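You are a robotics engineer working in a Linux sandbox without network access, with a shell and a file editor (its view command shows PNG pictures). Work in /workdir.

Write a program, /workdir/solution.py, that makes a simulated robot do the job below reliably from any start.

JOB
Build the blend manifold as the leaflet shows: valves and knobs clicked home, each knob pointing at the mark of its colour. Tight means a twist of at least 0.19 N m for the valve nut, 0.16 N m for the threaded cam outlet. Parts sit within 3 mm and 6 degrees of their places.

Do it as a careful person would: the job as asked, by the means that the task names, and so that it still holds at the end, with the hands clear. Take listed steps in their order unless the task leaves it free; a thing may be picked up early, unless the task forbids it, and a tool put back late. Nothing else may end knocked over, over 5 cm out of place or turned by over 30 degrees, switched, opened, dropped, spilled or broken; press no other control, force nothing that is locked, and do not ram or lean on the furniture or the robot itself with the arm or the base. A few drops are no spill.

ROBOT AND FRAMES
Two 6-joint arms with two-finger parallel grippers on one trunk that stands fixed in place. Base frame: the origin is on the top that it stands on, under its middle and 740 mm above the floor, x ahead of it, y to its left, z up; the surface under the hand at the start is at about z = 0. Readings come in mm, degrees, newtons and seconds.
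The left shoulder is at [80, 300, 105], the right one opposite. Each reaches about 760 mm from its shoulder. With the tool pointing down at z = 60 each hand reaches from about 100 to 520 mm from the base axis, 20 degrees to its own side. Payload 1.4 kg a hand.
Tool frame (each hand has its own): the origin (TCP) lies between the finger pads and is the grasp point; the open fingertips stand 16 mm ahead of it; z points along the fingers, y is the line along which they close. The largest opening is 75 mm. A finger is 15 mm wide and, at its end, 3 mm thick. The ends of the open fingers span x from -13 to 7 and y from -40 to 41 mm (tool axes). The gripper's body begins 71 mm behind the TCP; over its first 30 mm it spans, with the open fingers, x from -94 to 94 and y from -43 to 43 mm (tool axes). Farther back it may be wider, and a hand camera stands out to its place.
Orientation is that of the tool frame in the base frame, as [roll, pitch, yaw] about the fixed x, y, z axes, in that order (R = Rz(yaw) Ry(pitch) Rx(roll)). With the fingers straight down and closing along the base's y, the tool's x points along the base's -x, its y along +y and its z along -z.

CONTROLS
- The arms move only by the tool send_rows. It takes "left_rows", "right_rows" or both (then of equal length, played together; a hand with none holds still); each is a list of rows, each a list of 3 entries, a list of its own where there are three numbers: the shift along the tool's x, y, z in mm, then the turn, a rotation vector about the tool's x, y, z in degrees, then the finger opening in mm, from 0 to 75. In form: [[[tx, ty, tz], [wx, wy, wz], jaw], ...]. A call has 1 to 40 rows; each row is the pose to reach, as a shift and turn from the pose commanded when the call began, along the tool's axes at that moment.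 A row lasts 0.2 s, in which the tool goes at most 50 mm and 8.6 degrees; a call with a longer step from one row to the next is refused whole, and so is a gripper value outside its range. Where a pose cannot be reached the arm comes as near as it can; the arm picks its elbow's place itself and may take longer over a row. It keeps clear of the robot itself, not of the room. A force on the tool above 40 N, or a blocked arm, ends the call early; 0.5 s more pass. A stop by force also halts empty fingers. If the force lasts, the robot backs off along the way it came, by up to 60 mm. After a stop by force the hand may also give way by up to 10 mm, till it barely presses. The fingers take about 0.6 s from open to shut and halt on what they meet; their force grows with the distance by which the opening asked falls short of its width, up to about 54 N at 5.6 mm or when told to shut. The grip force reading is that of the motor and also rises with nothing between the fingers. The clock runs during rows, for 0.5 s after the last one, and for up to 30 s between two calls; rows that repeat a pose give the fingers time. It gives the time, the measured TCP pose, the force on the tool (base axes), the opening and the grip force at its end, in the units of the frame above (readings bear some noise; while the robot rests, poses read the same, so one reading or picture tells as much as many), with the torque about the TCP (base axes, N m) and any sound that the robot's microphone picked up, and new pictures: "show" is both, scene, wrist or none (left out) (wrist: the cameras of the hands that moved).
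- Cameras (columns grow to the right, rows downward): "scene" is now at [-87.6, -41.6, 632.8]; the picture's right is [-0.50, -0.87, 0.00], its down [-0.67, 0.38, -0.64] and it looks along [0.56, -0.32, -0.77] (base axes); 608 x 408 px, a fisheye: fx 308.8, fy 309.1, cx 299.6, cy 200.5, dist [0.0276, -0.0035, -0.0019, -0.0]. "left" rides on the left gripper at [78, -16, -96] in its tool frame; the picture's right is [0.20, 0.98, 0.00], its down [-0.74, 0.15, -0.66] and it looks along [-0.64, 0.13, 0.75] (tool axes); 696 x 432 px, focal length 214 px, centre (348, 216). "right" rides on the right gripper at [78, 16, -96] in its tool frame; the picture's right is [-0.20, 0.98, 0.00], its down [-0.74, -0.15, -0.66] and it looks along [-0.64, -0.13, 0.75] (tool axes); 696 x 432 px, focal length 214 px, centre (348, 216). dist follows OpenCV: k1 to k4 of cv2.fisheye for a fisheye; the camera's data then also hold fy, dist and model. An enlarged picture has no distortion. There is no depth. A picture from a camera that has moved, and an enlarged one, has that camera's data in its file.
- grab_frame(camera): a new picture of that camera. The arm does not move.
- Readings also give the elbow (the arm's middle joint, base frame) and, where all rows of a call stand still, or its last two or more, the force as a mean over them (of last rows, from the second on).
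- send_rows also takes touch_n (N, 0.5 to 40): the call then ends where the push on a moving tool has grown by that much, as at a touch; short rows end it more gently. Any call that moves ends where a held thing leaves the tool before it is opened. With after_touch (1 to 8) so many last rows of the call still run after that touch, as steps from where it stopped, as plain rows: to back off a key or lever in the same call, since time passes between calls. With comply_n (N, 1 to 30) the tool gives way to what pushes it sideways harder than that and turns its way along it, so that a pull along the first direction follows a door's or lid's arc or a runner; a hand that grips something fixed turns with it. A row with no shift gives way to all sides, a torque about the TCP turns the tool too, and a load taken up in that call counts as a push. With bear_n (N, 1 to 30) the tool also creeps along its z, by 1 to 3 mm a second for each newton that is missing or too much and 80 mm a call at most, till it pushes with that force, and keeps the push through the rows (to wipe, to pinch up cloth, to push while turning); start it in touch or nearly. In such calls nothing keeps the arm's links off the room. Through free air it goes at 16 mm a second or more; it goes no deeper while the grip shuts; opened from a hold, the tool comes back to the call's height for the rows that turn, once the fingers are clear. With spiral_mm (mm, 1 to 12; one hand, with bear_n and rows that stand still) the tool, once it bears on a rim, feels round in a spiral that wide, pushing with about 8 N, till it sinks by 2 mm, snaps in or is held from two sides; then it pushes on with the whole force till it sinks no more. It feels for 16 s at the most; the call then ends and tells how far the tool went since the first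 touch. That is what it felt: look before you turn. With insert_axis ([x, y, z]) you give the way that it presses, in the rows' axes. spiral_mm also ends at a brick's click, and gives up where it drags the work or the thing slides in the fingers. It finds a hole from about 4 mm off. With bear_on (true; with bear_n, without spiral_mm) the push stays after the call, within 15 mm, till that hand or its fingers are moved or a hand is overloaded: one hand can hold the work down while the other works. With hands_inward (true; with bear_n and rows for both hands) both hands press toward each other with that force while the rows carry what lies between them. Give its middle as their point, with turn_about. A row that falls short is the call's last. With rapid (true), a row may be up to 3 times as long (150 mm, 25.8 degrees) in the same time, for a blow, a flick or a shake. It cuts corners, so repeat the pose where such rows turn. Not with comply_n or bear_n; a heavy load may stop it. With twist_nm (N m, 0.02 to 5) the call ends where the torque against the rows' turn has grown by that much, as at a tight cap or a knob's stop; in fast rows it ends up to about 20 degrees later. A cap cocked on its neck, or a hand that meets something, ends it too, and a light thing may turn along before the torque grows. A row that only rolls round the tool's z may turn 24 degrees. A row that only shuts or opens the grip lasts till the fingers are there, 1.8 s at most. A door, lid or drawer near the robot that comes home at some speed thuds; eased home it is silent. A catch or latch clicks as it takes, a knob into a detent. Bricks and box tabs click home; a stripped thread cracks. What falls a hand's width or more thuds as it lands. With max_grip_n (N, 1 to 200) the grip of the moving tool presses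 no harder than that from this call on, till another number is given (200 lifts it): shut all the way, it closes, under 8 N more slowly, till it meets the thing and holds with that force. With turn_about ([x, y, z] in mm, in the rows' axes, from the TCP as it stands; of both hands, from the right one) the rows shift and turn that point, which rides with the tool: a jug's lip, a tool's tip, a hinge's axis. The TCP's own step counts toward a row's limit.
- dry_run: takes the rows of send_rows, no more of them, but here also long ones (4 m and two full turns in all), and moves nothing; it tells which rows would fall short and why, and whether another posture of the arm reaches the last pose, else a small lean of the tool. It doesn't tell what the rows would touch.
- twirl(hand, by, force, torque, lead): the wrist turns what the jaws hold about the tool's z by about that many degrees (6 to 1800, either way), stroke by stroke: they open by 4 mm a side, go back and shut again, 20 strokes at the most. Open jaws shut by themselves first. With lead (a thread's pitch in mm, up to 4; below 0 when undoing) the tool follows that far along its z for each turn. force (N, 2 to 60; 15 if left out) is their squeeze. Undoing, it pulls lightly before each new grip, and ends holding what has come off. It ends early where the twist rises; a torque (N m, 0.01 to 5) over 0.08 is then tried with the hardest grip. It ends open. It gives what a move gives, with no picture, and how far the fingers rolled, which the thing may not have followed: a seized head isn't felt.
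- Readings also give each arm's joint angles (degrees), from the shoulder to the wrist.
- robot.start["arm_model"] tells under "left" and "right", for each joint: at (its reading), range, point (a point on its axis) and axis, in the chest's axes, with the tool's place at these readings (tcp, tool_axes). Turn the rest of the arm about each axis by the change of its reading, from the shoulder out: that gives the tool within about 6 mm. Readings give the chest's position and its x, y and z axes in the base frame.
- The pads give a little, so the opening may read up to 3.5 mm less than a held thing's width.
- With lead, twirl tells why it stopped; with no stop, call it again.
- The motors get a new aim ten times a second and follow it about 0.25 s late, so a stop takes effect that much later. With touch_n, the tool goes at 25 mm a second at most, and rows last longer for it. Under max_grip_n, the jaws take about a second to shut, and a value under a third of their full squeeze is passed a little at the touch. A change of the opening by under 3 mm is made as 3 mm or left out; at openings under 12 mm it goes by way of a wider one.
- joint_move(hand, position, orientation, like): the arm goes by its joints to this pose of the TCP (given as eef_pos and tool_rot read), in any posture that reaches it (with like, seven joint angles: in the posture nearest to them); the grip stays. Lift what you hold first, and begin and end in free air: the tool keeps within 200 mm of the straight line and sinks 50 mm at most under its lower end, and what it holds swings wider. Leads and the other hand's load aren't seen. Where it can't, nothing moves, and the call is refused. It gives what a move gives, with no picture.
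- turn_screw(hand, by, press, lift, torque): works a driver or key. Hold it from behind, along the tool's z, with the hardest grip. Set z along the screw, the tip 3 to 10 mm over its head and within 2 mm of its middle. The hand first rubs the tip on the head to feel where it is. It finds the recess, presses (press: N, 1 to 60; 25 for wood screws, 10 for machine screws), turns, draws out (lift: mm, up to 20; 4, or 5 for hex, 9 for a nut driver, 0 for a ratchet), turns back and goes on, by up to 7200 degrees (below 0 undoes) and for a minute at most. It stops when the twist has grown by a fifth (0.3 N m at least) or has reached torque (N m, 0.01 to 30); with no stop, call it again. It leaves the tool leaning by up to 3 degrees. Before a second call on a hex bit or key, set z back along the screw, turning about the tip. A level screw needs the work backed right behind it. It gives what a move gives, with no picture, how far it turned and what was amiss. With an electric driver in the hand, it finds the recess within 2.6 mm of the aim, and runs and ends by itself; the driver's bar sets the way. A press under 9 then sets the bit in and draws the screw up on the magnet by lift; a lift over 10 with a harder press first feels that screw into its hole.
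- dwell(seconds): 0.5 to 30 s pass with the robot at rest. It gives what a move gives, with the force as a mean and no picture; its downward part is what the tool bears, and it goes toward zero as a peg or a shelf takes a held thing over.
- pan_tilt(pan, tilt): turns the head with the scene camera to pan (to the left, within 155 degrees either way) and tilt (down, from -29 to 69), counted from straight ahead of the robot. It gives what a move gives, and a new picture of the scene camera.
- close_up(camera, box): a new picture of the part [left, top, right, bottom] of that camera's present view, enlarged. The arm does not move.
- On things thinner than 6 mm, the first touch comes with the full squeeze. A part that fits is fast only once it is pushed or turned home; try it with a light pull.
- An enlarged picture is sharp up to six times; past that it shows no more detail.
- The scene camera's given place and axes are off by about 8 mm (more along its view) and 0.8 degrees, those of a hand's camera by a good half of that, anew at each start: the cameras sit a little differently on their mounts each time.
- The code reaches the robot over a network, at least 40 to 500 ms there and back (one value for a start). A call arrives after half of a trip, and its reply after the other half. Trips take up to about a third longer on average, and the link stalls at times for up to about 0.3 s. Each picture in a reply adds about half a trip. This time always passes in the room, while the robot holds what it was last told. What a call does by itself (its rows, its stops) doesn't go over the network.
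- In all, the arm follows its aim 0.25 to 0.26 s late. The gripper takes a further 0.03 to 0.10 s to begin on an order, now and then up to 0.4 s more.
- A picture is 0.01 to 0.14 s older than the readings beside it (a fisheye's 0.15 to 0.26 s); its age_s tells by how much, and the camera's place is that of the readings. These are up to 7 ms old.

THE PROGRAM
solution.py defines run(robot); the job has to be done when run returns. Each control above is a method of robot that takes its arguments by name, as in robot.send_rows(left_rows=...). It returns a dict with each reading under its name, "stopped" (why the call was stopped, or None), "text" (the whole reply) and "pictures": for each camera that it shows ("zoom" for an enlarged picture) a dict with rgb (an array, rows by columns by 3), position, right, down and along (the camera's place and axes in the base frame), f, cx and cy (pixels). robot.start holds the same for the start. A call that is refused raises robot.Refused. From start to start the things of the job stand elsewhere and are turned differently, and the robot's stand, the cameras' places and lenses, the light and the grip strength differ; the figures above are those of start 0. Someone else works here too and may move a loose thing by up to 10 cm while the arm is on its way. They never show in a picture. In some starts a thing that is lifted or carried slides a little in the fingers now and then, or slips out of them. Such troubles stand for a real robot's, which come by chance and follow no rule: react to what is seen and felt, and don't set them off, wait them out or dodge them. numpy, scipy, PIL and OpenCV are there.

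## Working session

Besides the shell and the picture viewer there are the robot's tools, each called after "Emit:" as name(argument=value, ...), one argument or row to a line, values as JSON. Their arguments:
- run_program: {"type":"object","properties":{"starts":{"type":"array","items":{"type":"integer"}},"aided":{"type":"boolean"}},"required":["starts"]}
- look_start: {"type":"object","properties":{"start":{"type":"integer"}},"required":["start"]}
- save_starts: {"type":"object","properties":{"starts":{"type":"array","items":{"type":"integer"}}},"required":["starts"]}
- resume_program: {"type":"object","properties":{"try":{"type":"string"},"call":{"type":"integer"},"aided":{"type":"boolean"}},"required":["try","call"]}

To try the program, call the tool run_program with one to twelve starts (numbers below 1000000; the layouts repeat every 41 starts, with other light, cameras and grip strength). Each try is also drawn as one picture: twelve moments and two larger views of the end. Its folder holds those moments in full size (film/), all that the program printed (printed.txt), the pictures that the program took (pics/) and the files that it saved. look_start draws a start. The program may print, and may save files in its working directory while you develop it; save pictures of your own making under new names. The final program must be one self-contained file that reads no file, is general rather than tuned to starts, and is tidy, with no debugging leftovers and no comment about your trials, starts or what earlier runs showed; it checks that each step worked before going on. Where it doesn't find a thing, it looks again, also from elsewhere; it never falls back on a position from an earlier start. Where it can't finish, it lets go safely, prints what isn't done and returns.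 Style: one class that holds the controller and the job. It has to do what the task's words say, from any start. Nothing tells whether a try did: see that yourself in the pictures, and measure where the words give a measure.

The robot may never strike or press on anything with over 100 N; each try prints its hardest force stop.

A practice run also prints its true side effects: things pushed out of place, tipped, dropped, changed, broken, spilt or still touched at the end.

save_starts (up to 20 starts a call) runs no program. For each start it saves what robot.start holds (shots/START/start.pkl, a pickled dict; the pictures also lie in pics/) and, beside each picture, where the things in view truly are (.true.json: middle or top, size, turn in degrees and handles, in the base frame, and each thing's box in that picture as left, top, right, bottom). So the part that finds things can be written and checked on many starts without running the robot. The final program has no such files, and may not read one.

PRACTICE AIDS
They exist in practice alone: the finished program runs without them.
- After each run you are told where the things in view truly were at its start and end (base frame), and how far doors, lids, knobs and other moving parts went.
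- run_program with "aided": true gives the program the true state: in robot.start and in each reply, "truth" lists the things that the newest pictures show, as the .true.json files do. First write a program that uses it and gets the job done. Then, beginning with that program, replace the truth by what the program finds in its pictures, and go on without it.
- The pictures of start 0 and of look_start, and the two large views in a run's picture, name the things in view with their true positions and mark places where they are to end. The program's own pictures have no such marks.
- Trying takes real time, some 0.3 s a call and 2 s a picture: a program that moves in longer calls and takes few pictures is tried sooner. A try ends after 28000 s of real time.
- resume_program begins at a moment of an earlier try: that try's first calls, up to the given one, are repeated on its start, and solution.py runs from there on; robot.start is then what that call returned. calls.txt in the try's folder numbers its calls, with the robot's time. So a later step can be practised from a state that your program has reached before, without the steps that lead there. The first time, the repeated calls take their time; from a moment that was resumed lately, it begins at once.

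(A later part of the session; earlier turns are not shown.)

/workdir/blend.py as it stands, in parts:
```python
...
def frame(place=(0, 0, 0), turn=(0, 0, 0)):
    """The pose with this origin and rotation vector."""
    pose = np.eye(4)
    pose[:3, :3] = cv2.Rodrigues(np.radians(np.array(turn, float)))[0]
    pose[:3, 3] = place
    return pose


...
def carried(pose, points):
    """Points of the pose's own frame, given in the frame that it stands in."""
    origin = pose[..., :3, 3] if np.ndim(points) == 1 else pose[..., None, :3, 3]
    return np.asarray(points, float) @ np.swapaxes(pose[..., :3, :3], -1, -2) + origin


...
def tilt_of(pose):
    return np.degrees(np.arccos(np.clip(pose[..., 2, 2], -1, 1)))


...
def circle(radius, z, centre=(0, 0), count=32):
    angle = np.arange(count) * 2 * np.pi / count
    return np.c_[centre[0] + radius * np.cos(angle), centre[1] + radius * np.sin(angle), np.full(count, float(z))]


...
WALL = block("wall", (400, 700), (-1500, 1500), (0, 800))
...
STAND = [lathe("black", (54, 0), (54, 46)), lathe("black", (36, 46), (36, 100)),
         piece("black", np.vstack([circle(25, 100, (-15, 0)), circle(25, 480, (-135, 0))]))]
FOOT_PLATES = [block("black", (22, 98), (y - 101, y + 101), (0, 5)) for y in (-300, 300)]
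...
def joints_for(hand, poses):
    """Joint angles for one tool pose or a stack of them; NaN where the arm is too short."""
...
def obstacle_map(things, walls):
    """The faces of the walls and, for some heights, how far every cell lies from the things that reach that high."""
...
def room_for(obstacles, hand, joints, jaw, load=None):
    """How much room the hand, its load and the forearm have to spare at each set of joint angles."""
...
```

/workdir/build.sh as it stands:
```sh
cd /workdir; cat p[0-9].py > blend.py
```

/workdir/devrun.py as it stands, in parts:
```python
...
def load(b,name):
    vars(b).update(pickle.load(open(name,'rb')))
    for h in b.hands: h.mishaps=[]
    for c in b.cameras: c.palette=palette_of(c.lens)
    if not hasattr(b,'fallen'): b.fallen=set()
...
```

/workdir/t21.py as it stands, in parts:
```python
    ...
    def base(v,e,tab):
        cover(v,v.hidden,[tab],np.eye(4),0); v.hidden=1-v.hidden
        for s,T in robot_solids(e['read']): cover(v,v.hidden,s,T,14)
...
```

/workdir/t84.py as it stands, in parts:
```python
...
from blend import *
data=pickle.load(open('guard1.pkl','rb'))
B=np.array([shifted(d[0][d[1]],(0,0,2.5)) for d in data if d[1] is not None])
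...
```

```bash
cd /workdir; cat > t85.py <<'EOF'
import pickle
import numpy as np
from blend import *
data=pickle.load(open('guard1.pkl','rb'))
T=np.array([d[0][-1] for d in data]); y=np.array([d[1] is not None for d in data])
hand=Record(side=1,base=frame((60,-300,105)))
obs=obstacle_map([s.points for s in STAND+FOOT_PLATES]+[circle(55,370,hand.base[:3,3])],[carried(frame((3000,0,0)),WALL.points)])
room=room_for(obs,hand,joints_for(hand,T),35)
ok=room>-1
print('feasible by own map',ok.sum(),'of which blocked',(ok&y).sum())
S=np.array([60,-300,105.])
def rep(name,c):
    print(name,'blocked: cost pct',np.percentile(c[ok&y],[0,10,25,50,75]).round(1),'free: pct',np.percentile(c[ok&~y],[25,50,75,90,100]).round(1))
palm=np.linalg.norm(carried(T,np.array([-40,0,-40]))-S,axis=1)
rep('now',(160-palm).clip(0)/8)
for cam in ((85,16,-85),(90,0,-80)):
  for z in (105,70):
    c=np.linalg.norm(carried(T,np.array(cam))-(60,-300,z),axis=1)
    rep(f'cam{cam}{z}',np.maximum((160-palm).clip(0)/8,(115-c).clip(0)/4))
pts=np.array([(-40,0,-40),(85,0,-85)])
W=carried(T,pts)
for half in (60,80,100):
  foot=np.stack([0*W[...,0]+60,W[...,1].clip(-300-half,-300+half),0*W[...,0]+60],-1)
  d=np.linalg.norm(W-foot,axis=-1)
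  print(half,'blocked',np.percentile(d[ok&y].min(1),[50,75,90,100]).round(),'free',np.percentile(d[ok&~y].min(1),[0,10,25,50]).round())
EOF
python t85.py
```

```text
feasible by own map 0 of which blocked 0Traceback (most recent call last):
  File "/workdir/t85.py", line 15, in <module>
    rep('now',(160-palm).clip(0)/8)
    ~~~^^^^^^^^^^^^^^^^^^^^^^^^^^^^
  File "/workdir/t85.py", line 13, in rep
    print(name,'blocked: cost pct',np.percentile(c[ok&y],[0,10,25,50,75]).round(1),'free: pct',np.percentile(c[ok&~y],[25,50,75,90,100]).round(1))
                                   ~~~~~~~~~~~~~^^^^^^^^^^^^^^^^^^^^^^^^^
    return _quantile_unchecked(
        a, q, axis, out, overwrite_input, method, keepdims, weights)
    return _ureduce(a,
                    func=_quantile_ureduce_func,
    ...<5 lines>...
                    overwrite_input=overwrite_input,
                    method=method)
    r = func(a, **kwargs)
    result = _quantile(arr,
                       quantiles=q,
    ...<2 lines>...
                       out=out,
                       weights=wgt)
    slices_having_nans = np.isnan(arr[-1, ...])
                                  ~~~^^^^^^^^^
IndexError: index -1 is out of bounds for axis 0 with size 0
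```

```bash
cd /workdir; sed -i 's/T=np.array(\[d\[0\]\[-1\] for d in data\]); y=np.array(\[d\[1\] is not None for d in data\])/T=np.array([d[0][-3] for d in data]); y=np.array([d[1] is not None and d[1]<=len(d[0])-3 for d in data])/' t85.py; python t85.py 2>&1 | tail -12
```

```text
feasible by own map 327 of which blocked 7
now blocked: cost pct [0. 0. 0. 0. 0.] free: pct [0. 0. 0. 0. 0.]
cam(85, 16, -85)105 blocked: cost pct [0.  0.  0.  0.  0.1] free: pct [0.  0.  0.  4.2 7.3]
cam(85, 16, -85)70 blocked: cost pct [0. 0. 0. 0. 0.] free: pct [0.  0.  0.  2.7 5.6]
cam(90, 0, -80)105 blocked: cost pct [0.  0.  0.  0.  2.1] free: pct [ 0.   0.   0.7  4.8 10.9]
cam(90, 0, -80)70 blocked: cost pct [0.  0.  0.  0.  1.6] free: pct [0.  0.  0.  3.8 9.4]
60 blocked [108. 111. 116. 123.] free [ 52.  67.  92. 117.]
80 blocked [ 94.  97. 101. 106.] free [ 44.  62.  84. 106.]
100 blocked [79. 84. 86. 88.] free [31. 55. 75. 98.]
```

```bash
cd /workdir; cat >> t85.py <<'EOF'
for t,d in zip(T[ok&y],[d for d,k in zip(data,ok&y) if k]):
    print(t[:3,3].round(),'blocked at',d[0][d[1]][2,3],round(180-tilt_of(t)),'palm',carried(t,np.array([-44,0,-80])).round(),'cam',carried(t,np.array([85,16,-108])).round())
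near=ok&(T[:,0,3]<135)&(abs(abs(T[:,1,3]+300)-130)<45)
print(near.sum(),(near&y).sum())
EOF
python t85.py 2>&1 | tail -8
```

```text
[  50. -146.   20.] blocked at 65.0 0 palm [  88. -125.  100.] cam [ -33. -172.  128.]
[  62. -133.   20.] blocked at 20.0 0 palm [ 105. -121.  100.] cam [ -24. -142.  128.]
[  28. -157.   20.] blocked at 30.0 0 palm [  49. -118.  100.] cam [ -26. -224.  128.]
[  89. -449.   20.] blocked at 45.0 0 palm [  54. -476.  100.] cam [ 165. -409.  128.]
[ 120. -462.   20.] blocked at 35.0 15 palm [  58. -463.   86.] cam [ 175. -477.  146.]
[ 122. -426.   20.] blocked at 25.0 0 palm [ 111. -469.  100.] cam [ 158. -347.  128.]
[  68. -457.   20.] blocked at 20.0 0 palm [ 110. -472.  100.] cam [  -6. -413.  128.]
57 7
```

```bash
cd /workdir; sh build.sh; awk 'length>120' blend.py | wc -l; cp blend.py solution.py; python -m pyflakes solution.py 2>&1 | head -3; grep -n "open(\|import \|pickle\|truth" solution.py; md5sum solution.py
```

```text
0
python3.13: No module named pyflakes
6:from contextlib import suppress
7:from functools import lru_cache
8:from types import SimpleNamespace as Record
10:import cv2
11:import numpy as np
12:from scipy.optimize import approx_fprime
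13:from scipy.spatial import ConvexHull, QhullError
14:from scipy.spatial.transform import Rotation
78a66c75321cd7ea6d947ece10b4e5c8  solution.py
```

Emit:
run_program(
  starts=[205,207,209,211,215,218,220,224,227,229,231,233],
)

```text
start 205: the program ran to its end; ended at 1598 s after 969 calls; force stops 0; side effects: none; picture: runs/071_start205/film.png
truly, at the start (base frame, mm): check ball middle [476.0, 63.0, 8.0], turned -139.0 degrees; metering valve middle [304.0, 201.0, 14.0], turned 130.0 degrees; valve nut middle [337.0, -437.0, 9.0], turned 37.0 degrees; blue knob middle [281.0, -708.0, 10.0], turned 76.0 degrees; metering valve middle [411.0, 132.0, 14.0], turned -174.0 degrees; valve nut middle [423.0, -329.0, 9.0], turned 15.0 degrees; yellow knob middle [194.0, -427.0, 10.0], turned 56.0 degrees; metering valve middle [301.0, 74.0, 23.0], turned -61.0 degrees; valve nut middle [242.0, -505.0, 9.0], turned -99.0 degrees; green knob middle [340.0, -527.0, 10.0], turned 165.0 degrees; threaded cam outlet middle [391.0, 203.0, 14.0], turned 97.0 degrees; manifold parts board middle [253.0, 111.0, 9.0], turned -95.0 degrees; leaflet middle [581.0, -203.0, 133.0], turned -90.0 degrees
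truly, at the end (base frame, mm): valve nut middle [300.0, -167.0, 60.0], turned -168.0 degrees; blue knob middle [295.0, -92.0, 90.0], turned -90.0 degrees; valve nut middle [300.0, -242.0, 60.0], turned 129.0 degrees; yellow knob middle [295.0, -167.0, 90.0], turned -90.0 degrees; valve nut middle [300.0, -92.0, 60.0], turned 103.0 degrees; green knob middle [296.0, -242.0, 90.0], turned -91.0 degrees; threaded cam outlet middle [300.0, -315.0, 59.0], turned 135.0 degrees
The manifold is built.

start 207: the program ran to its end; ended at 1667 s after 800 calls; force stops 0; side effects: none; picture: runs/071_start207/film.png
truly, at the start (base frame, mm): check ball middle [472.0, 177.0, 8.0], turned -136.0 degrees; check ball middle [288.0, 203.0, 22.0], turned 12.0 degrees; check ball middle [464.0, -46.0, 8.0], turned -146.0 degrees; metering valve middle [322.0, 151.0, 23.0], turned -114.0 degrees; blue knob middle [276.0, -647.0, 10.0], turned -68.0 degrees; metering valve middle [461.0, 72.0, 14.0], turned 87.0 degrees; valve nut middle [200.0, -333.0, 9.0], turned -88.0 degrees; yellow knob middle [439.0, -376.0, 10.0], turned -142.0 degrees; metering valve middle [362.0, 31.0, 16.0], turned 170.0 degrees; valve nut middle [466.0, -494.0, 9.0], turned -95.0 degrees; green knob middle [369.0, -456.0, 10.0], turned -174.0 degrees; threaded cam outlet middle [74.0, 141.0, 14.0], turned 99.0 degrees; manifold parts board middle [325.0, 160.0, 9.0], turned -89.0 degrees; leaflet middle [631.0, -131.0, 133.0], turned -87.0 degrees
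truly, at the end (base frame, mm): valve nut middle [350.0, -117.0, 60.0], turned 115.0 degrees; blue knob middle [345.0, -42.0, 90.0], turned -90.0 degrees; valve nut middle [350.0, -42.0, 60.0], turned 173.0 degrees; yellow knob middle [345.0, -117.0, 90.0], turned -90.0 degrees; metering valve middle [350.0, -192.0, 70.0], turned -97.0 degrees; valve nut middle [350.0, -192.0, 60.0], turned 44.0 degrees; green knob middle [345.0, -192.0, 90.0], turned -90.0 degrees; threaded cam outlet middle [350.0, -265.0, 59.0], turned 77.0 degrees
The manifold is built.

start 209: the program ran to its end; ended at 2006 s after 851 calls; force stops 0; side effects: none; picture: runs/071_start209/film.png
truly, at the start (base frame, mm): check ball middle [428.0, 139.0, 17.0], turned 17.0 degrees; check ball middle [438.0, -46.0, 8.0], turned 60.0 degrees; check ball middle [374.0, -72.0, 8.0], turned 135.0 degrees; metering valve middle [201.0, 225.0, 14.0], turned 2.0 degrees; valve nut middle [553.0, -395.0, 9.0], turned -126.0 degrees; blue knob middle [190.0, -534.0, 10.0], turned -129.0 degrees; metering valve middle [432.0, 182.0, 20.0], turned 34.0 degrees; valve nut middle [368.0, -344.0, 9.0], turned 35.0 degrees; yellow knob middle [470.0, -363.0, 10.0], turned -43.0 degrees; metering valve middle [218.0, 44.0, 14.0], turned -1.0 degrees; valve nut middle [510.0, -521.0, 9.0], turned -55.0 degrees; green knob middle [421.0, -467.0, 10.0], turned 52.0 degrees; threaded cam outlet middle [251.0, 296.0, 14.0], turned -15.0 degrees; manifold parts board middle [388.0, 159.0, 9.0], turned -95.0 degrees; leaflet middle [595.0, -95.0, 133.0], turned -93.0 degrees
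truly, at the end (base frame, mm): valve nut middle [300.0, -117.0, 60.0], turned -74.0 degrees; blue knob middle [295.0, -42.0, 90.0], turned -90.0 degrees; metering valve middle [300.0, -192.0, 70.0], turned 101.0 degrees; valve nut middle [300.0, -42.0, 60.0], turned 175.0 degrees; yellow knob middle [295.0, -117.0, 90.0], turned -90.0 degrees; valve nut middle [300.0, -192.0, 60.0], turned 41.0 degrees; green knob middle [295.0, -192.0, 90.0], turned -90.0 degrees; threaded cam outlet middle [300.0, -265.0, 59.0], turned 152.0 degrees
Setback: the blue slipped in the fingers.
The manifold is built.

start 211: the program ran to its end; ended at 1575 s after 889 calls; force stops 0; side effects: none; picture: runs/071_start211/film.png
truly, at the start (base frame, mm): check ball middle [378.0, 56.0, 17.0], turned 45.0 degrees; check ball middle [439.0, -160.0, 8.0], turned 148.0 degrees; metering valve middle [384.0, 196.0, 12.0], turned 88.0 degrees; valve nut middle [248.0, -293.0, 9.0], turned -3.0 degrees; blue knob middle [334.0, -682.0, 10.0], turned 46.0 degrees; metering valve middle [225.0, 40.0, 14.0], turned 69.0 degrees; valve nut middle [344.0, -542.0, 9.0], turned 76.0 degrees; yellow knob middle [231.0, -363.0, 10.0], turned -118.0 degrees; metering valve middle [277.0, -81.0, 12.0], turned 128.0 degrees; valve nut middle [471.0, -330.0, 9.0], turned 52.0 degrees; green knob middle [407.0, -477.0, 10.0], turned -105.0 degrees; threaded cam outlet middle [478.0, -252.0, 14.0], turned -80.0 degrees; manifold parts board middle [348.0, 63.0, 9.0], turned -104.0 degrees; leaflet middle [638.0, -143.0, 133.0], turned -91.0 degrees
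truly, at the end (base frame, mm): metering valve middle [350.0, -217.0, 70.0], turned -65.0 degrees; valve nut middle [350.0, -142.0, 60.0], turned 108.0 degrees; blue knob middle [345.0, -142.0, 90.0], turned -90.0 degrees; metering valve middle [350.0, -142.0, 70.0], turned 49.0 degrees; valve nut middle [350.0, -292.0, 60.0], turned -141.0 degrees; yellow knob middle [345.0, -217.0, 90.0], turned -90.0 degrees; metering valve middle [350.0, -292.0, 70.0], turned -154.0 degrees; valve nut middle [350.0, -217.0, 60.0], turned 149.0 degrees; green knob middle [345.0, -292.0, 90.0], turned -90.0 degrees; threaded cam outlet middle [350.0, -365.0, 59.0], turned 139.0 degrees
Setback: the fingers met something on the way to the valve.
Setback: a move was stopped: the arm fell short.
The manifold is built.

start 215: the program ran to its end; ended at 1698 s after 958 calls; force stops 0; side effects: none; picture: runs/071_start215/film.png
truly, at the start (base frame, mm): check ball middle [262.0, 207.0, 17.0], turned -17.0 degrees; check ball middle [236.0, 323.0, 8.0], turned -72.0 degrees; metering valve middle [331.0, 309.0, 14.0], turned -23.0 degrees; valve nut middle [154.0, -176.0, 9.0], turned -149.0 degrees; blue knob middle [401.0, -490.0, 10.0], turned 112.0 degrees; metering valve middle [371.0, 220.0, 14.0], turned -58.0 degrees; yellow knob middle [189.0, -274.0, 10.0], turned -124.0 degrees; metering valve middle [472.0, 165.0, 12.0], turned 138.0 degrees; valve nut middle [174.0, -513.0, 9.0], turned -72.0 degrees; green knob middle [380.0, -401.0, 10.0], turned -83.0 degrees; threaded cam outlet middle [378.0, -37.0, 14.0], turned 32.0 degrees; leaflet middle [579.0, -185.0, 133.0], turned -80.0 degrees; manifold parts board middle [230.0, 169.0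, 9.0], turned -63.0 degrees
truly, at the end (base frame, mm): valve nut middle [300.0, -67.0, 60.0], turned -159.0 degrees; blue knob middle [295.0, 8.0, 90.0], turned -90.0 degrees; valve nut middle [300.0, 8.0, 60.0], turned -14.0 degrees; yellow knob middle [295.0, -67.0, 90.0], turned -90.0 degrees; metering valve middle [300.0, -142.0, 70.0], turned 142.0 degrees; valve nut middle [300.0, -142.0, 60.0], turned 171.0 degrees; green knob middle [295.0, -142.0, 90.0], turned -90.0 degrees; threaded cam outlet middle [300.0, -215.0, 59.0], turned 170.0 degrees
The manifold is built.

start 218: the program ran to its end; ended at 2352 s after 1411 calls; force stops 0; side effects: none; picture: runs/071_start218/film.png
truly, at the start (base frame, mm): check ball middle [227.0, 212.0, 8.0], turned -12.0 degrees; check ball middle [486.0, 54.0, 8.0], turned 14.0 degrees; check ball middle [399.0, -164.0, 8.0], turned 59.0 degrees; metering valve middle [320.0, 235.0, 14.0], turned 118.0 degrees; valve nut middle [453.0, -534.0, 9.0], turned -154.0 degrees; blue knob middle [184.0, -593.0, 10.0], turned -56.0 degrees; metering valve middle [401.0, 146.0, 14.0], turned -126.0 degrees; valve nut middle [207.0, -294.0, 9.0], turned 67.0 degrees; metering valve middle [240.0, -4.0, 12.0], turned 126.0 degrees; valve nut middle [412.0, -428.0, 9.0], turned 125.0 degrees; green knob middle [356.0, -569.0, 10.0], turned 96.0 degrees; threaded cam outlet middle [201.0, -110.0, 14.0], turned -118.0 degrees; leaflet middle [595.0, -189.0, 133.0], turned -86.0 degrees; manifold parts board middle [149.0, 62.0, 9.0], turned -121.0 degrees
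truly, at the end (base frame, mm): 
Setback: the nut slipped in the fingers.
Setback: the nut does not go onto its seat.
Setback: the nut does not go onto its seat.
Setback: the nut does not go onto its seat.
Setback: the nut does not go onto its seat.
Setback: the nut does not go onto its seat.
Setback: the nut does not go onto its seat.
Setback: the nut does not go onto its seat.
Stopped, as a step has failed again and again. Not fitted: nut, blue, yellow, green, outlet

start 220: the program ran to its end; ended at 1773 s after 917 calls; force stops 0; side effects: none; picture: runs/071_start220/film.png
truly, at the start (base frame, mm): check ball middle [158.0, -41.0, 8.0], turned -141.0 degrees; check ball middle [157.0, 204.0, 8.0], turned 36.0 degrees; metering valve middle [238.0, 145.0, 11.0], turned -38.0 degrees; valve nut middle [323.0, -329.0, 9.0], turned 167.0 degrees; metering valve middle [274.0, 163.0, 14.0], turned 47.0 degrees; valve nut middle [689.0, -383.0, 9.0], turned -140.0 degrees; yellow knob middle [613.0, -216.0, 10.0], turned 26.0 degrees; metering valve middle [373.0, 131.0, 12.0], turned -17.0 degrees; valve nut middle [393.0, -421.0, 9.0], turned -38.0 degrees; green knob middle [690.0, -294.0, 10.0], turned 74.0 degrees; threaded cam outlet middle [384.0, 202.0, 14.0], turned 32.0 degrees; manifold parts board middle [211.0, 33.0, 9.0], turned -44.0 degrees; leaflet middle [647.0, 10.0, 133.0], turned -38.0 degrees
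truly, at the end (base frame, mm): valve nut middle [348.0, -65.0, 60.0], turned -38.0 degrees; blue knob middle [345.0, -68.0, 90.0], turned -45.0 degrees; valve nut middle [454.0, -171.0, 60.0], turned -101.0 degrees; yellow knob middle [398.0, -121.0, 90.0], turned -45.0 degrees; valve nut middle [401.0, -118.0, 60.0], turned 59.0 degrees; green knob middle [451.0, -174.0, 90.0], turned -45.0 degrees; threaded cam outlet middle [506.0, -223.0, 59.0], turned 168.0 degrees; scrap tray middle [-516.0, 799.0, 20.0], turned -45.0 degrees
Setback: the hand does not get to its place.
The manifold is built.

start 224: the program ran to its end; ended at 1636 s after 852 calls; force stops 0; side effects: none; picture: runs/071_start224/film.png
truly, at the start (base frame, mm): check ball middle [465.0, 67.0, 8.0], turned -104.0 degrees; metering valve middle [371.0, 315.0, 14.0], turned -19.0 degrees; valve nut middle [441.0, -138.0, 9.0], turned -163.0 degrees; blue knob middle [294.0, -380.0, 10.0], turned 49.0 degrees; metering valve middle [447.0, 194.0, 14.0], turned -77.0 degrees; valve nut middle [404.0, -241.0, 9.0], turned 77.0 degrees; yellow knob middle [231.0, -314.0, 10.0], turned -89.0 degrees; metering valve middle [368.0, 120.0, 12.0], turned -123.0 degrees; valve nut middle [152.0, -480.0, 9.0], turned -169.0 degrees; green knob middle [438.0, -337.0, 10.0], turned 38.0 degrees; threaded cam outlet middle [434.0, 125.0, 14.0], turned -149.0 degrees; manifold parts board middle [280.0, 195.0, 9.0], turned -90.0 degrees; leaflet middle [604.0, -83.0, 133.0], turned -92.0 degrees
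truly, at the end (base frame, mm): metering valve middle [300.0, -142.0, 70.0], turned 134.0 degrees; valve nut middle [300.0, -142.0, 60.0], turned -40.0 degrees; blue knob middle [295.0, 8.0, 90.0], turned -90.0 degrees; valve nut middle [300.0, -67.0, 60.0], turned -159.0 degrees; yellow knob middle [295.0, -67.0, 90.0], turned -90.0 degrees; valve nut middle [300.0, 8.0, 60.0], turned 96.0 degrees; green knob middle [295.0, -142.0, 90.0], turned -90.0 degrees; threaded cam outlet middle [300.0, -215.0, 59.0], turned 77.0 degrees
Setback: the blue does not sit right.
The manifold is built.

start 227: the program ran to its end; ended at 1611 s after 920 calls; force stops 0; side effects: none; picture: runs/071_start227/film.png
truly, at the start (base frame, mm): check ball middle [362.0, -30.0, 8.0], turned -114.0 degrees; check ball middle [379.0, -145.0, 8.0], turned 21.0 degrees; metering valve middle [97.0, 8.0, 21.0], turned 124.0 degrees; valve nut middle [230.0, -649.0, 9.0], turned -159.0 degrees; blue knob middle [132.0, -661.0, 10.0], turned 75.0 degrees; metering valve middle [395.0, 28.0, 14.0], turned 39.0 degrees; valve nut middle [483.0, -621.0, 9.0], turned -156.0 degrees; yellow knob middle [264.0, -522.0, 10.0], turned -25.0 degrees; metering valve middle [200.0, -98.0, 20.0], turned -135.0 degrees; valve nut middle [407.0, -471.0, 9.0], turned 163.0 degrees; green knob middle [25.0, -441.0, 10.0], turned 82.0 degrees; threaded cam outlet middle [551.0, -38.0, 14.0], turned 165.0 degrees; leaflet middle [598.0, -309.0, 133.0], turned -91.0 degrees; manifold parts board middle [167.0, -34.0, 9.0], turned -57.0 degrees
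truly, at the end (base frame, mm): valve nut middle [300.0, -192.0, 60.0], turned 12.0 degrees; blue knob middle [295.0, -192.0, 90.0], turned -90.0 degrees; metering valve middle [300.0, -192.0, 70.0], turned 29.0 degrees; valve nut middle [300.0, -342.0, 60.0], turned -108.0 degrees; yellow knob middle [296.0, -267.0, 90.0], turned -91.0 degrees; valve nut middle [300.0, -267.0, 60.0], turned -55.0 degrees; green knob middle [295.0, -342.0, 90.0], turned -90.0 degrees; threaded cam outlet middle [300.0, -415.0, 59.0], turned 121.0 degrees
Setback: the valve slipped in the fingers.
Setback: the green slipped in the fingers.
The manifold is built.

start 229: the program ran to its end; ended at 2198 s after 955 calls; force stops 0; side effects: none; picture: runs/071_start229/film.png
truly, at the start (base frame, mm): check ball middle [356.0, 127.0, 8.0], turned -66.0 degrees; metering valve middle [238.0, 192.0, 14.0], turned 47.0 degrees; valve nut middle [437.0, -311.0, 9.0], turned 40.0 degrees; blue knob middle [719.0, -342.0, 10.0], turned -19.0 degrees; metering valve middle [306.0, 159.0, 14.0], turned 78.0 degrees; valve nut middle [609.0, -535.0, 9.0], turned 9.0 degrees; yellow knob middle [589.0, -144.0, 10.0], turned -169.0 degrees; metering valve middle [311.0, 34.0, 12.0], turned 108.0 degrees; valve nut middle [380.0, -355.0, 9.0], turned -84.0 degrees; green knob middle [631.0, -332.0, 10.0], turned 168.0 degrees; threaded cam outlet middle [370.0, 49.0, 14.0], turned 36.0 degrees; manifold parts board middle [189.0, 69.0, 9.0], turned -46.0 degrees; leaflet middle [666.0, -5.0, 133.0], turned -43.0 degrees
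truly, at the end (base frame, mm): valve nut middle [348.0, -65.0, 60.0], turned 180.0 degrees; blue knob middle [345.0, -68.0, 90.0], turned -45.0 degrees; valve nut middle [454.0, -171.0, 60.0], turned 102.0 degrees; yellow knob middle [398.0, -121.0, 90.0], turned -45.0 degrees; valve nut middle [401.0, -118.0, 60.0], turned 26.0 degrees; green knob middle [451.0, -174.0, 90.0], turned -45.0 degrees; threaded cam outlet middle [506.0, -223.0, 59.0], turned 165.0 degrees
Setback: the fingers did not shut on the blue.
The manifold is built.

start 231: the program ran to its end; ended at 1763 s after 873 calls; force stops 0; side effects: none; picture: runs/071_start231/film.png
truly, at the start (base frame, mm): check ball middle [463.0, 83.0, 8.0], turned -106.0 degrees; check ball middle [300.0, 172.0, 8.0], turned -71.0 degrees; check ball middle [514.0, -260.0, 8.0], turned -5.0 degrees; metering valve middle [408.0, 163.0, 14.0], turned -8.0 degrees; valve nut middle [156.0, -551.0, 9.0], turned -113.0 degrees; blue knob middle [294.0, -577.0, 10.0], turned -64.0 degrees; metering valve middle [105.0, -40.0, 12.0], turned 52.0 degrees; valve nut middle [229.0, -316.0, 9.0], turned 47.0 degrees; yellow knob middle [454.0, -471.0, 10.0], turned -132.0 degrees; metering valve middle [186.0, -115.0, 23.0], turned -106.0 degrees; valve nut middle [387.0, -712.0, 9.0], turned -29.0 degrees; green knob middle [340.0, -477.0, 10.0], turned -168.0 degrees; threaded cam outlet middle [450.0, 15.0, 14.0], turned 116.0 degrees; leaflet middle [656.0, -250.0, 133.0], turned -91.0 degrees; manifold parts board middle [208.0, -53.0, 9.0], turned -103.0 degrees
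truly, at the end (base frame, mm): valve nut middle [350.0, -142.0, 60.0], turned 58.0 degrees; blue knob middle [345.0, -142.0, 90.0], turned -90.0 degrees; metering valve middle [350.0, -292.0, 70.0], turned 93.0 degrees; valve nut middle [350.0, -217.0, 60.0], turned 107.0 degrees; yellow knob middle [345.0, -217.0, 90.0], turned -90.0 degrees; valve nut middle [350.0, -292.0, 60.0], turned 26.0 degrees; green knob middle [345.0, -292.0, 90.0], turned -90.0 degrees; threaded cam outlet middle [350.0, -365.0, 59.0], turned 137.0 degrees
The manifold is built.

start 233: the program ran to its end; ended at 1488 s after 822 calls; force stops 0; side effects: none; picture: runs/071_start233/film.png
truly, at the start (base frame, mm): check ball middle [436.0, 13.0, 8.0], turned -106.0 degrees; metering valve middle [363.0, 161.0, 14.0], turned -124.0 degrees; valve nut middle [173.0, -188.0, 9.0], turned 22.0 degrees; blue knob middle [342.0, -683.0, 10.0], turned -77.0 degrees; metering valve middle [263.0, 131.0, 32.0], turned 98.0 degrees; yellow knob middle [459.0, -430.0, 10.0], turned -86.0 degrees; metering valve middle [469.0, 74.0, 14.0], turned -91.0 degrees; valve nut middle [210.0, -632.0, 9.0], turned 130.0 degrees; green knob middle [384.0, -471.0, 10.0], turned -166.0 degrees; threaded cam outlet middle [454.0, -34.0, 14.0], turned 87.0 degrees; leaflet middle [604.0, -248.0, 133.0], turned -88.0 degrees; manifold parts board middle [235.0, 127.0, 9.0], turned -82.0 degrees
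truly, at the end (base frame, mm): valve nut middle [300.0, -92.0, 60.0], turned 59.0 degrees; blue knob middle [295.0, -92.0, 90.0], turned -90.0 degrees; valve nut middle [300.0, -167.0, 60.0], turned -128.0 degrees; yellow knob middle [295.0, -167.0, 90.0], turned -90.0 degrees; metering valve middle [300.0, -242.0, 70.0], turned 140.0 degrees; valve nut middle [300.0, -242.0, 60.0], turned -13.0 degrees; green knob middle [295.0, -242.0, 90.0], turned -90.0 degrees; threaded cam outlet middle [300.0, -315.0, 59.0], turned 134.0 degrees
Setback: the fingers met something on the way to the valve.
The manifold is built.
```

```bash
cd /workdir; md5sum solution.py blend.py; ls runs/071_start218 | head; ls runs/071_start218/pics | wc -l; ls runs/071_start218/pics | tail -5; head -3 runs/071_start218/calls.txt | cut -c1-200; cat show.py; cat devrun.py | head -80
```

```text
78a66c75321cd7ea6d947ece10b4e5c8  solution.py
78a66c75321cd7ea6d947ece10b4e5c8  blend.py
calls.txt
film
film.png
pics
printed.txt
solution.py
554
994_zoom.png
997_zoom.json
997_zoom.png
998_zoom.json
998_zoom.png
1 6.7 s send_rows
2 13.4 s send_rows
3 14.9 s pan_tilt
import sys,glob,cv2
from vt import tile
d=sorted(glob.glob(f'runs/{sys.argv[1]}*'))[0]; cols=int(sys.argv[2]); F=[]
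for p in sys.argv[3:]: F+=sorted(glob.glob(f'{d}/fits/{p}*'),key=lambda f:[int(x) for x in f.split('/')[-1].split('_')[:2]]) or sorted(glob.glob(f'{d}/pics/{p}*.png'))
print([f.split('/')[-1] for f in F])
tile([(lambda i:cv2.resize(i,(int(i.shape[1]*432/i.shape[0]),432)))(cv2.imread(f)) for f in F],cols=cols,width=min(2000,cols*600))
"""dev-only tracing wrapper round blend.py"""
import blend, numpy as np, cv2, time, pickle, traceback, os, functools, glob
from blend import *
np.set_printoptions(precision=1,suppress=True,linewidth=200)
class G: f=None; b=None; n=0; calls=0; depth=0; truth={}; t0=time.time(); fits=[]
def log(*a): print(f'{G.calls:4d}','  '*G.depth,*a,file=G.f,flush=True)
def P(T): return f'{T[:3,3].round(1)} t{tilt_of(T):.0f} h{heading_of(T[:3,2]) if 8<tilt_of(T)<172 else heading_of(T[:3,0]):.0f}'
def brief(x):
    if isinstance(x,np.ndarray): return P(x) if x.shape==(4,4) else str(x.round(1)) if x.size<8 else f'<{x.shape}>'
    if isinstance(x,Record) and hasattr(x,'root'): return x.name
    if isinstance(x,Record): return '{'+' '.join(f'{k}={brief(v)}' for k,v in vars(x).items() if k in('kind','pose','hand','cost','stage','name','hold'))+'}'
    if isinstance(x,float): return f'{x:.2f}'
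    if isinstance(x,(list,tuple)): return '['+' '.join(map(brief,x[:4]))+']'
    return str(x)[:160]
def overlay(view,hidden,model,poses,solids,name):
    im=(np.clip((view.rgb/255.)**.7,0,1)*255).astype(np.uint8)[:,:,::-1].copy(); im[hidden]=(im[hidden]*.7+np.array([50,0,50])).astype(np.uint8)
    for pose,col in zip(poses,((255,200,0),(0,0,255))):
        for u in project(view,carried(pose,outline(view,model,pose,solids)[0])): cv2.circle(im,tuple(int(np.clip(v+.5,-9999,9999)) for v in u),1,col,-1)
    cv2.putText(im,name,(4,16),0,.55,(0,255,255),1); cv2.imwrite(f'fits/{name.split()[0]}.jpg',im)
QUIET={'kinds_left','is_ball_on_plate','call','read','read_joints','true_joints','joints_to_ask','joints','tool','push','is_holding','send','run_joints','run_line','asked','obstacles','camera_pose','look','zoom','look_from_head','covered','clutter','level_at','viewpoints','doubt','sight','calibrate','take_turn','tool_costs','grip_costs','seat_pose','glide','shift','stages','__init__','held_pose','travel','manifold_sides','lookouts','ease','rise','tool_for','nearest_hand','twist','seat','best_grip','awkwardness','insist','sits_right','shut_on','approach','park','tuck','set_jaw','table_margin'}
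def trace(name,fn):
    @functools.wraps(fn)
    def w(s,*a,**k):
        log(name,*map(brief,a)); G.depth+=1
        try: r=fn(s,*a,**k)
        except (ValueError,IndexError,RuntimeError,cv2.error) as e:
            log('VALUEERROR',traceback.format_exc()); raise
        except Setback as e:
            if not getattr(e,'told',0): log('SETBACK',e); e.told=1
            raise
        finally: G.depth-=1
        if r is not None: log(' ->',brief(r))
        if name in('observe',): log('   loose',' '.join(f'{p.kind}{p.pose[:3,3].round().astype(int)}' for p in s.loose).replace('  ',' '))
        if name in('calibrate_arm',): log('   man',P(s.manifold),*[f'\n        {c.name} {np.array2string(c.errors.ravel(),precision=2)}' for c in s.cameras])
        return r
    return w
def install():
    if getattr(blend,'_traced',0): return
    blend._traced=1; B=ManifoldBuilder
    for n,fn in list(vars(B).items()):
        if callable(fn) and n not in QUIET: setattr(B,n,trace(n,fn))
    call=B.call
    def c(s,control,**k):
        G.calls+=1; r=call(s,control,**k)
        for t in r.get('truth') or []: G.truth[t['name'],tuple(t['centre'])]=t
        if control=='send_rows':
            h='left' if 'left_rows' in k else 'right'; H=s.hands[h=='right']; T=s.tool(H); known=('time_s','left_','right_','chest','head pan','left joints','right joints','truth','stopped','stops so')
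            ex=[l[:90] for l in r['text'].split('\n') if l and not l.startswith(known)]
            log('.',h[0],len(k[h+'_rows']),{a:b for a,b in k.items() if 'rows' not in a} or '',T[:3,3].round(1),f't{180-tilt_of(T):.0f} r{s.read_joints(H)[5]:.0f}','F',r[h+'_contact_force'],'Tz',r[h+'_torque'][2],'w',r[h+'_width'],(r['stopped'] or '')[:70],ex or '')
        return r
    B.call=c
    fe=blend.fit_edges
    def f(view,hidden,model,pose,spread,reach=3,with_solids=True,pivot=None):
        r=fe(view,hidden,model,pose,spread,reach,with_solids,pivot)
        import sys; who=sys._getframe(1); fr=who.f_code.co_name
        if fr=='match_part' and who.f_locals['reach']>20: return r
        G.n+=1; kind=[k for k,m in PARTS.items() if m is model] or ['man' if model is MANIFOLD else 'other']
        name=f'{G.calls:04d}_{G.n}_{kind[0]} {fr} s{r.support:.2f}'; overlay(view,hidden,model,(pose,r.pose),with_solids,name)
        log('fit',name,'n',r.hits,P(r.pose),'d',(r.pose[:3,3]-pose[:3,3]).round(1),offset(inverse(pose)@r.pose)[3:].round(1)); return r
    blend.fit_edges=f
def start(robot):
    G.f=open('log.txt','w'); G.calls=G.n=G.depth=0; G.truth={}; G.t0=time.time(); os.makedirs('fits',exist_ok=True); install()
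    if robot.start['time_s']>0:
        d,G.calls=open('/workdir/resume.txt').read().split(); G.calls=int(G.calls)
        b=ManifoldBuilder.__new__(ManifoldBuilder); S=sorted((int(f.split('_')[-1][:-4]),f) for f in glob.glob(f'/workdir/runs/{d}/state_*.pkl')); c,f=[x for x in S if x[0]<=G.calls][-1]; load(b,f); b.robot=robot
        if c!=G.calls:
            b.reading.update(robot.start)
            for h in b.hands:
                h.aim=tool_pose(h,b.read_joints(h)); h.jaw=b.read(h,'width')
                if abs(b.read_joints(h)[0]-PARKED[0])>10: b.hand=h
        return b
    return ManifoldBuilder(robot)
def save(b,name): pickle.dump({k:v for k,v in vars(b).items() if k!='robot'},open(name,'wb'))
def load(b,name):
    vars(b).update(pickle.load(open(name,'rb')))
    for h in b.hands: h.mishaps=[]
    for c in b.cameras: c.palette=palette_of(c.lens)
    if not hasattr(b,'fallen'): b.fallen=set()
def job(robot,last=13):
    b=start(robot); blend.print=log
```

View /workdir/runs/071_start218/film.png

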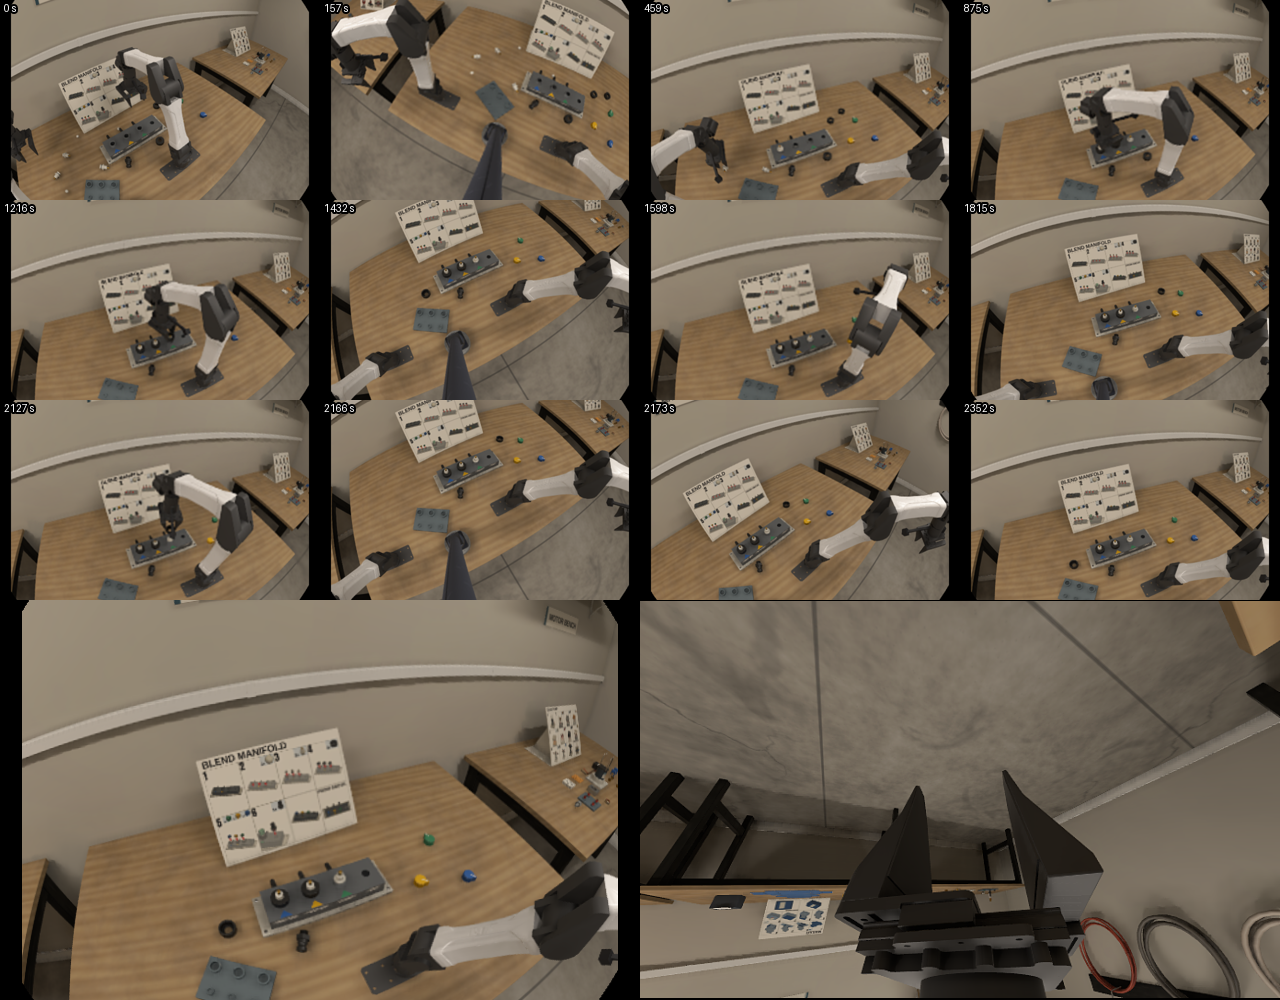

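```bash
cd /workdir; cat p3.py; awk '$1>520' runs/071_start218/calls.txt | awk '{printf "%s:%s ", $1, substr($4,1,2)}' | cut -c1-2500
```

```text
def slide_match(view, hidden, model, poses, grain, reach):
    """Slides the model, in each of these poses, over the picture and gives the best place.

    All poses share one place; grain is the step and reach the range, in mm. The gain is the area that
    looks as it should, less the area that does not.
    """
    place = poses[0][:3, 3]
    sight = carried(inverse(view.camera), place)
    axis = np.cross(UP, sight) + 1e-9
    turn = frame(turn=axis / np.linalg.norm(axis) * np.degrees(np.arctan2(np.linalg.norm(axis), sight[2])))
    local = Record(camera=view.camera @ turn, f=np.linalg.norm(sight) / grain, middle=np.zeros(2))
    half = int(min(abs(project(local, carried(np.array(poses), model.points))).max() + 3, 150))
    slack = int(reach / grain)
    local.middle += half
    columns, rows = np.meshgrid(*[np.arange(-half - slack, half + slack + 1)] * 2)
    grid = pixels_of(view, carried(turn, np.dstack([columns, rows, np.full(rows.shape, local.f)]))).astype(np.float32)
    shown = cv2.remap((~hidden).astype(np.float32), grid, None, cv2.INTER_NEAREST)
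    colours = sorted({item.colour for item in model.solids + model.prints} - {"any"})
    gains = [(cv2.remap(view.maps[colour], grid, None, cv2.INTER_LINEAR) - 0.45) * shown for colour in colours]
    best = Record(gain=-np.inf)
    for pose in poses:
        labels = np.zeros((2 * half + 1,) * 2, np.uint8)
        eye = carried(inverse(pose), view.camera[:3, 3])
        solids = sorted(model.solids, key=lambda solid: -distance(solid.points.mean(0), eye))
        for item in solids + facing_prints(view, model, pose):
            label = colours.index(item.colour) + 1 if item.colour in colours else 0
            fill_hull(labels, project(local, carried(pose, item.points)), label)
        scores = sum(cv2.matchTemplate(gain, (labels == number + 1).astype(np.float32), cv2.TM_CCORR)
                     for number, gain in enumerate(gains))
        row, column = np.unravel_index(np.argmax(scores), scores.shape)
        if scores[row, column] * grain ** 2 > best.gain:
            moved = on_plane(local, local.middle + (column - slack, row - slack), place[2])
            seen = shown[row:row + len(labels), column:column + len(labels)][labels > 0].sum()
            best = Record(gain=scores[row, column] * grain ** 2, pose=shifted(pose, moved - place),
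                          likeness=0.45 + scores[row, column] / (seen + 1), seen=seen / (labels > 0).sum())
    return best


def largest_blob(view, mask, height):
    """The largest patch of a mask: its pixels, where it lies at this height, and its area in square mm."""
    mask = cv2.morphologyEx(np.uint8(mask), cv2.MORPH_OPEN, np.ones((3, 3)))
    count, labels, stats, centres = cv2.connectedComponentsWithStats(mask)
    if count < 2:
        return None, None, 0
    places = on_plane(view, centres[1:], height)
    local = carried(inverse(view.camera), places)
    areas = stats[1:, 4] * (local[:, 2] / view.f) ** 2 * local[:, 2] / np.linalg.norm(local, axis=1)
    largest = np.argmax(areas)
    return labels == largest + 1, places[largest], areas[largest]


def find_grey(view, hidden, model, height):
    """Pose of the manifold or the board: the best match around the large grey patches."""
    grey = (view.maps["grey"] > 0.6) & (view.maps["white"] < 0.5) & ~hidden
    best = Record(gain=0, pose=None)
    for _ in range(3):
        blob, place, area = largest_blob(view, grey, height)
        if area < 2500:
            break
        grey &= ~blob
        match = slide_match(view, hidden, model, posed((*place[:2], 0), np.arange(0, 360, 5)), 3, 75)
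        if match.likeness > 0.65 and match.gain > best.gain:
            best = match
    return best.pose


def ball_on_plate(view, manifold, least):
    """A ball on the manifold's plate, or None. The two are alike in colour, so it goes by how round an edge is."""
    x, y = np.mgrid[-59:60:1.2, -171:182:1.2]
    is_beside = (abs(x) > 50) | (y < -147) | (y > 157)
    centres = carried(manifold, np.c_[x[is_beside], y[is_beside], np.full(is_beside.sum(), PLATE_TOP + 8)])
    sights = centres - view.camera[:3, 3]
    sideways = np.cross(sights, view.camera[:3, 1])
    axes = np.stack([sideways, np.cross(sights, sideways)], 1)
    rays = circle(1, 0, count=40)[:, :2] @ (axes / np.linalg.norm(axes, axis=2, keepdims=True))
    core, inner, outer = (project(view, centres[:, None] + radius * rays).astype(np.float32) for radius in (3.5, 7, 9))
    inside, outside = (cv2.remap(np.log(view.rgb + 4), ring, None, cv2.INTER_LINEAR) for ring in (inner, outer))
    across = abs(inside - outside).max(2)
    along = abs(np.roll(inside + outside, 1, 1) - np.roll(inside + outside, -1, 1)).max(2) / 2
    merits = (across / np.hypot(across, 1.5 * along + 0.02) * visible(outer, view.hidden)).mean(1)
    merits *= cv2.remap(view.maps["white"], core, None, cv2.INTER_LINEAR).mean(1) > 0.35
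    return Record(kind="ball", pose=frame(centres[np.argmax(merits)]), seen=1) if merits.max() > least else None


def resting_poses(kind, place, tilt, spin=0):
    return posed(place, np.arange(0, 360, 15) if tilt % 180 or kind in COLOURS else [0], tilt) @ turned("z", spin)


def landed(kind, pose):
    """How a part comes to rest on the table when it is let go in this pose."""
    tilt, height, *_ = min(RESTS[kind] + TUMBLED.get(kind, ()), key=lambda rest: abs(rest[0] - tilt_of(pose)))
    axis = turned("z", heading_of(pose[:3, 2]))[:3, 1]
    return nudged(pose, np.r_[(height - pose[2, 3]) * UP, (tilt - tilt_of(pose)) * axis])


def at_rest(kind, pose):
    """The same pose without a round part's spin, and exactly level if it stands on an end."""
    tilt = 0 if kind == "ball" else tilt_of(pose)
    if 20 < tilt < 160:
        return pose if kind in COLOURS else posed(pose[:3, 3], heading_of(pose[:3, 2]), tilt)
    tilt = 0 if tilt < 90 else 180
    return posed(pose[:3, 3], heading_of(pose[:3, 0]) + tilt if kind in COLOURS else 0, tilt)


def match_part(view, hidden, kinds, fallen, pixel, level, reach):
    """The part, of one of these kinds, that best explains the picture within reach of a pixel; None if none does.

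    The level is the height of what it rests on. The fallen kinds are also tried in poses that only a fall leads to.
    """
    matches = []
    for kind in kinds:
        for rest in RESTS[kind] + (TUMBLED.get(kind, ()) if kind in fallen else ()):
            poses = resting_poses(kind, on_plane(view, pixel, level + rest[1]), rest[0], *rest[2:])
            match = slide_match(view, hidden, PARTS[kind], poses, 1.25, reach)
            match.kind, match.is_usual = kind, rest in RESTS[kind]
            matches.append(match)
            if rest[0] == 90 and not match.is_usual:  # on its rim, a part has the same outline either way round
                matches.append(Record(**{**vars(match), "pose": match.pose @ turned("x", 180)}))
    most, parts = max(match.gain for match in matches), []
    for match in matches:
        rival = max(other.gain for other in matches if other.kind == match.kind)
        if match.gain >= max(0.75 * rival, 25) and match.likeness > 0.62 and match.seen > 0.4:
            model, free = PARTS[match.kind], level > 0 or 20 < tilt_of(match.pose) < 160
            spread = (4, 4, 5 if level > 0 else 1.2, *(2 * [8 if free else 0.5]), 12)
            fit = fit_edges(view, hidden, model, match.pose, spread)
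            halo = silhouette(view, model.solids, fit.pose, 7) & ~silhouette(view, model.solids, fit.pose, 2) & ~hidden
            if fit.support > 0.45 and view.maps[COLOUR_OF[match.kind]][halo].sum() <= 0.35 * halo.sum():
                parts.append(Record(kind=match.kind, pose=at_rest(match.kind, fit.pose), seen=match.seen,
                                    merit=fit.support + 0.5 * match.gain / most + 0.12 * match.is_usual))
    return max(parts, key=lambda part: part.merit, default=None)


def find_parts(view, hidden, kinds, fallen, level_at):
    """The loose parts of these kinds in a picture; level_at gives the height of the top that shows at a pixel."""
    parts = []
    for colour in dict.fromkeys(COLOUR_OF[kind] for kind in kinds):
        alike, mask = [kind for kind in kinds if COLOUR_OF[kind] == colour], view.maps[colour] > 0.55
        for _ in range(14):
            blob, place, area = largest_blob(view, mask & ~hidden, 12)
            if area < (70 if colour == "white" else 200):
                break
            pixel = project(view, place)
            part = match_part(view, hidden, alike, fallen, pixel, level_at(view, pixel), 24) if area < 5000 else None
            if part is None:
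                mask = mask & ~blob
            else:
                parts.append(part)
                hidden = hidden | silhouette(view, PARTS[part.kind].solids, part.pose, 1.5)
    return parts
521:se 522:se 523:se 524:se 525:se 526:se 527:se 528:cl 529:cl 530:se 531:gr 532:cl 533:se 534:cl 535:se 536:se 537:se 538:se 539:cl 540:se 541:se 542:se 543:se 544:cl 545:cl 546:se 547:se 548:pa 549:cl 550:pa 551:cl 552:pa 553:cl 554:pa 555:cl 556:pa 557:cl 558:pa 559:cl 560:pa 561:cl 562:se 563:se 564:gr 565:cl 566:se 567:cl 568:se 569:se 570:se 571:se 572:cl 573:se 574:cl 575:cl 576:se 577:se 578:se 579:se 580:se 581:se 582:se 583:se 584:se 585:se 586:se 587:se 588:se 589:se 590:se 591:se 592:se 593:se 594:se 595:se 596:se 597:se 598:se 599:se 600:se 601:se 602:se 603:se 604:se 605:se 606:se 607:se 608:se 609:cl 610:cl 611:se 612:se 613:se 614:se 615:se 616:se 617:se 618:se 619:se 620:se 621:se 622:se 623:se 624:se 625:se 626:se 627:se 628:se 629:se 630:se 631:se 632:se 633:se 634:se 635:se 636:se 637:se 638:se 639:se 640:se 641:se 642:se 643:se 644:se 645:se 646:se 647:se 648:se 649:se 650:se 651:se 652:se 653:se 654:se 655:se 656:se 657:cl 658:se 659:se 660:se 661:se 662:se 663:se 664:se 665:se 666:se 667:cl 668:cl 669:se 670:gr 671:cl 672:se 673:cl 674:se 675:se 676:se 677:se 678:cl 679:se 680:cl 681:cl 682:se 683:se 684:se 685:se 686:se 687:se 688:se 689:se 690:se 691:se 692:se 693:se 694:se 695:se 696:se 697:se 698:se 699:se 700:se 701:se 702:se 703:se 704:se 705:se 706:se 707:se 708:se 709:se 710:se 711:se 712:se 713:se 714:se 715:se 716:se 717:se 718:se 719:se 720:se 721:cl 722:cl 723:se 724:se 725:se 726:se 727:se 728:se 729:se 730:se 731:se 732:se 733:se 734:se 735:se 736:se 737:se 738:se 739:se 740:se 741:se 742:se 743:se 744:se 745:se 746:se 747:se 748:se 749:se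 750:se 751:se 752:se 753:se 754:se 755:se 756:se 757:se 758:se 759:se 760:se 761:se 762:se 763:se 764:se 765:se 766:se 767:se 768:se 769:se 770:se 771:se 772:cl 773:se 774:se 775:se 776:se 777:se 778:se 779:se 780:se 781:se 782:se 783:cl 784:cl 785:se 786:se 787:se 788:pa 789:cl 790:pa 791:cl 792:pa 793:cl 794:pa 795:cl 796:pa 797:cl 798:pa 799:cl 800:pa 801:cl 802:se 803:se 804:gr 805:cl 806:se 807:cl 808:se 809:se 810:se 811:se 812:cl 813:se 814:cl 815:cl 816:se 817:se 818:se 819:se 820:se 821:se 822:se 823:se 824:se 825:se 826:se 827:se 828:se 829:se 830:se 831:se 832:se 833:se 834:se 835:se 836:se 837:se 838:se 839:se 840:se 841:se 842:se 843:se 844:se 845:se 846:se 847:se 848:se 849:se 850:se 851:se 852:se 853:se 854:se 855:cl 856:cl 857:se 858:se 859:se 860:se 861:se 862:se 863:se 864:se 865:se 866:se 867:se 868:se 869:se 870:se 871:se 872:se 873:se 874:se 875:se 876:se 877:se 8
```

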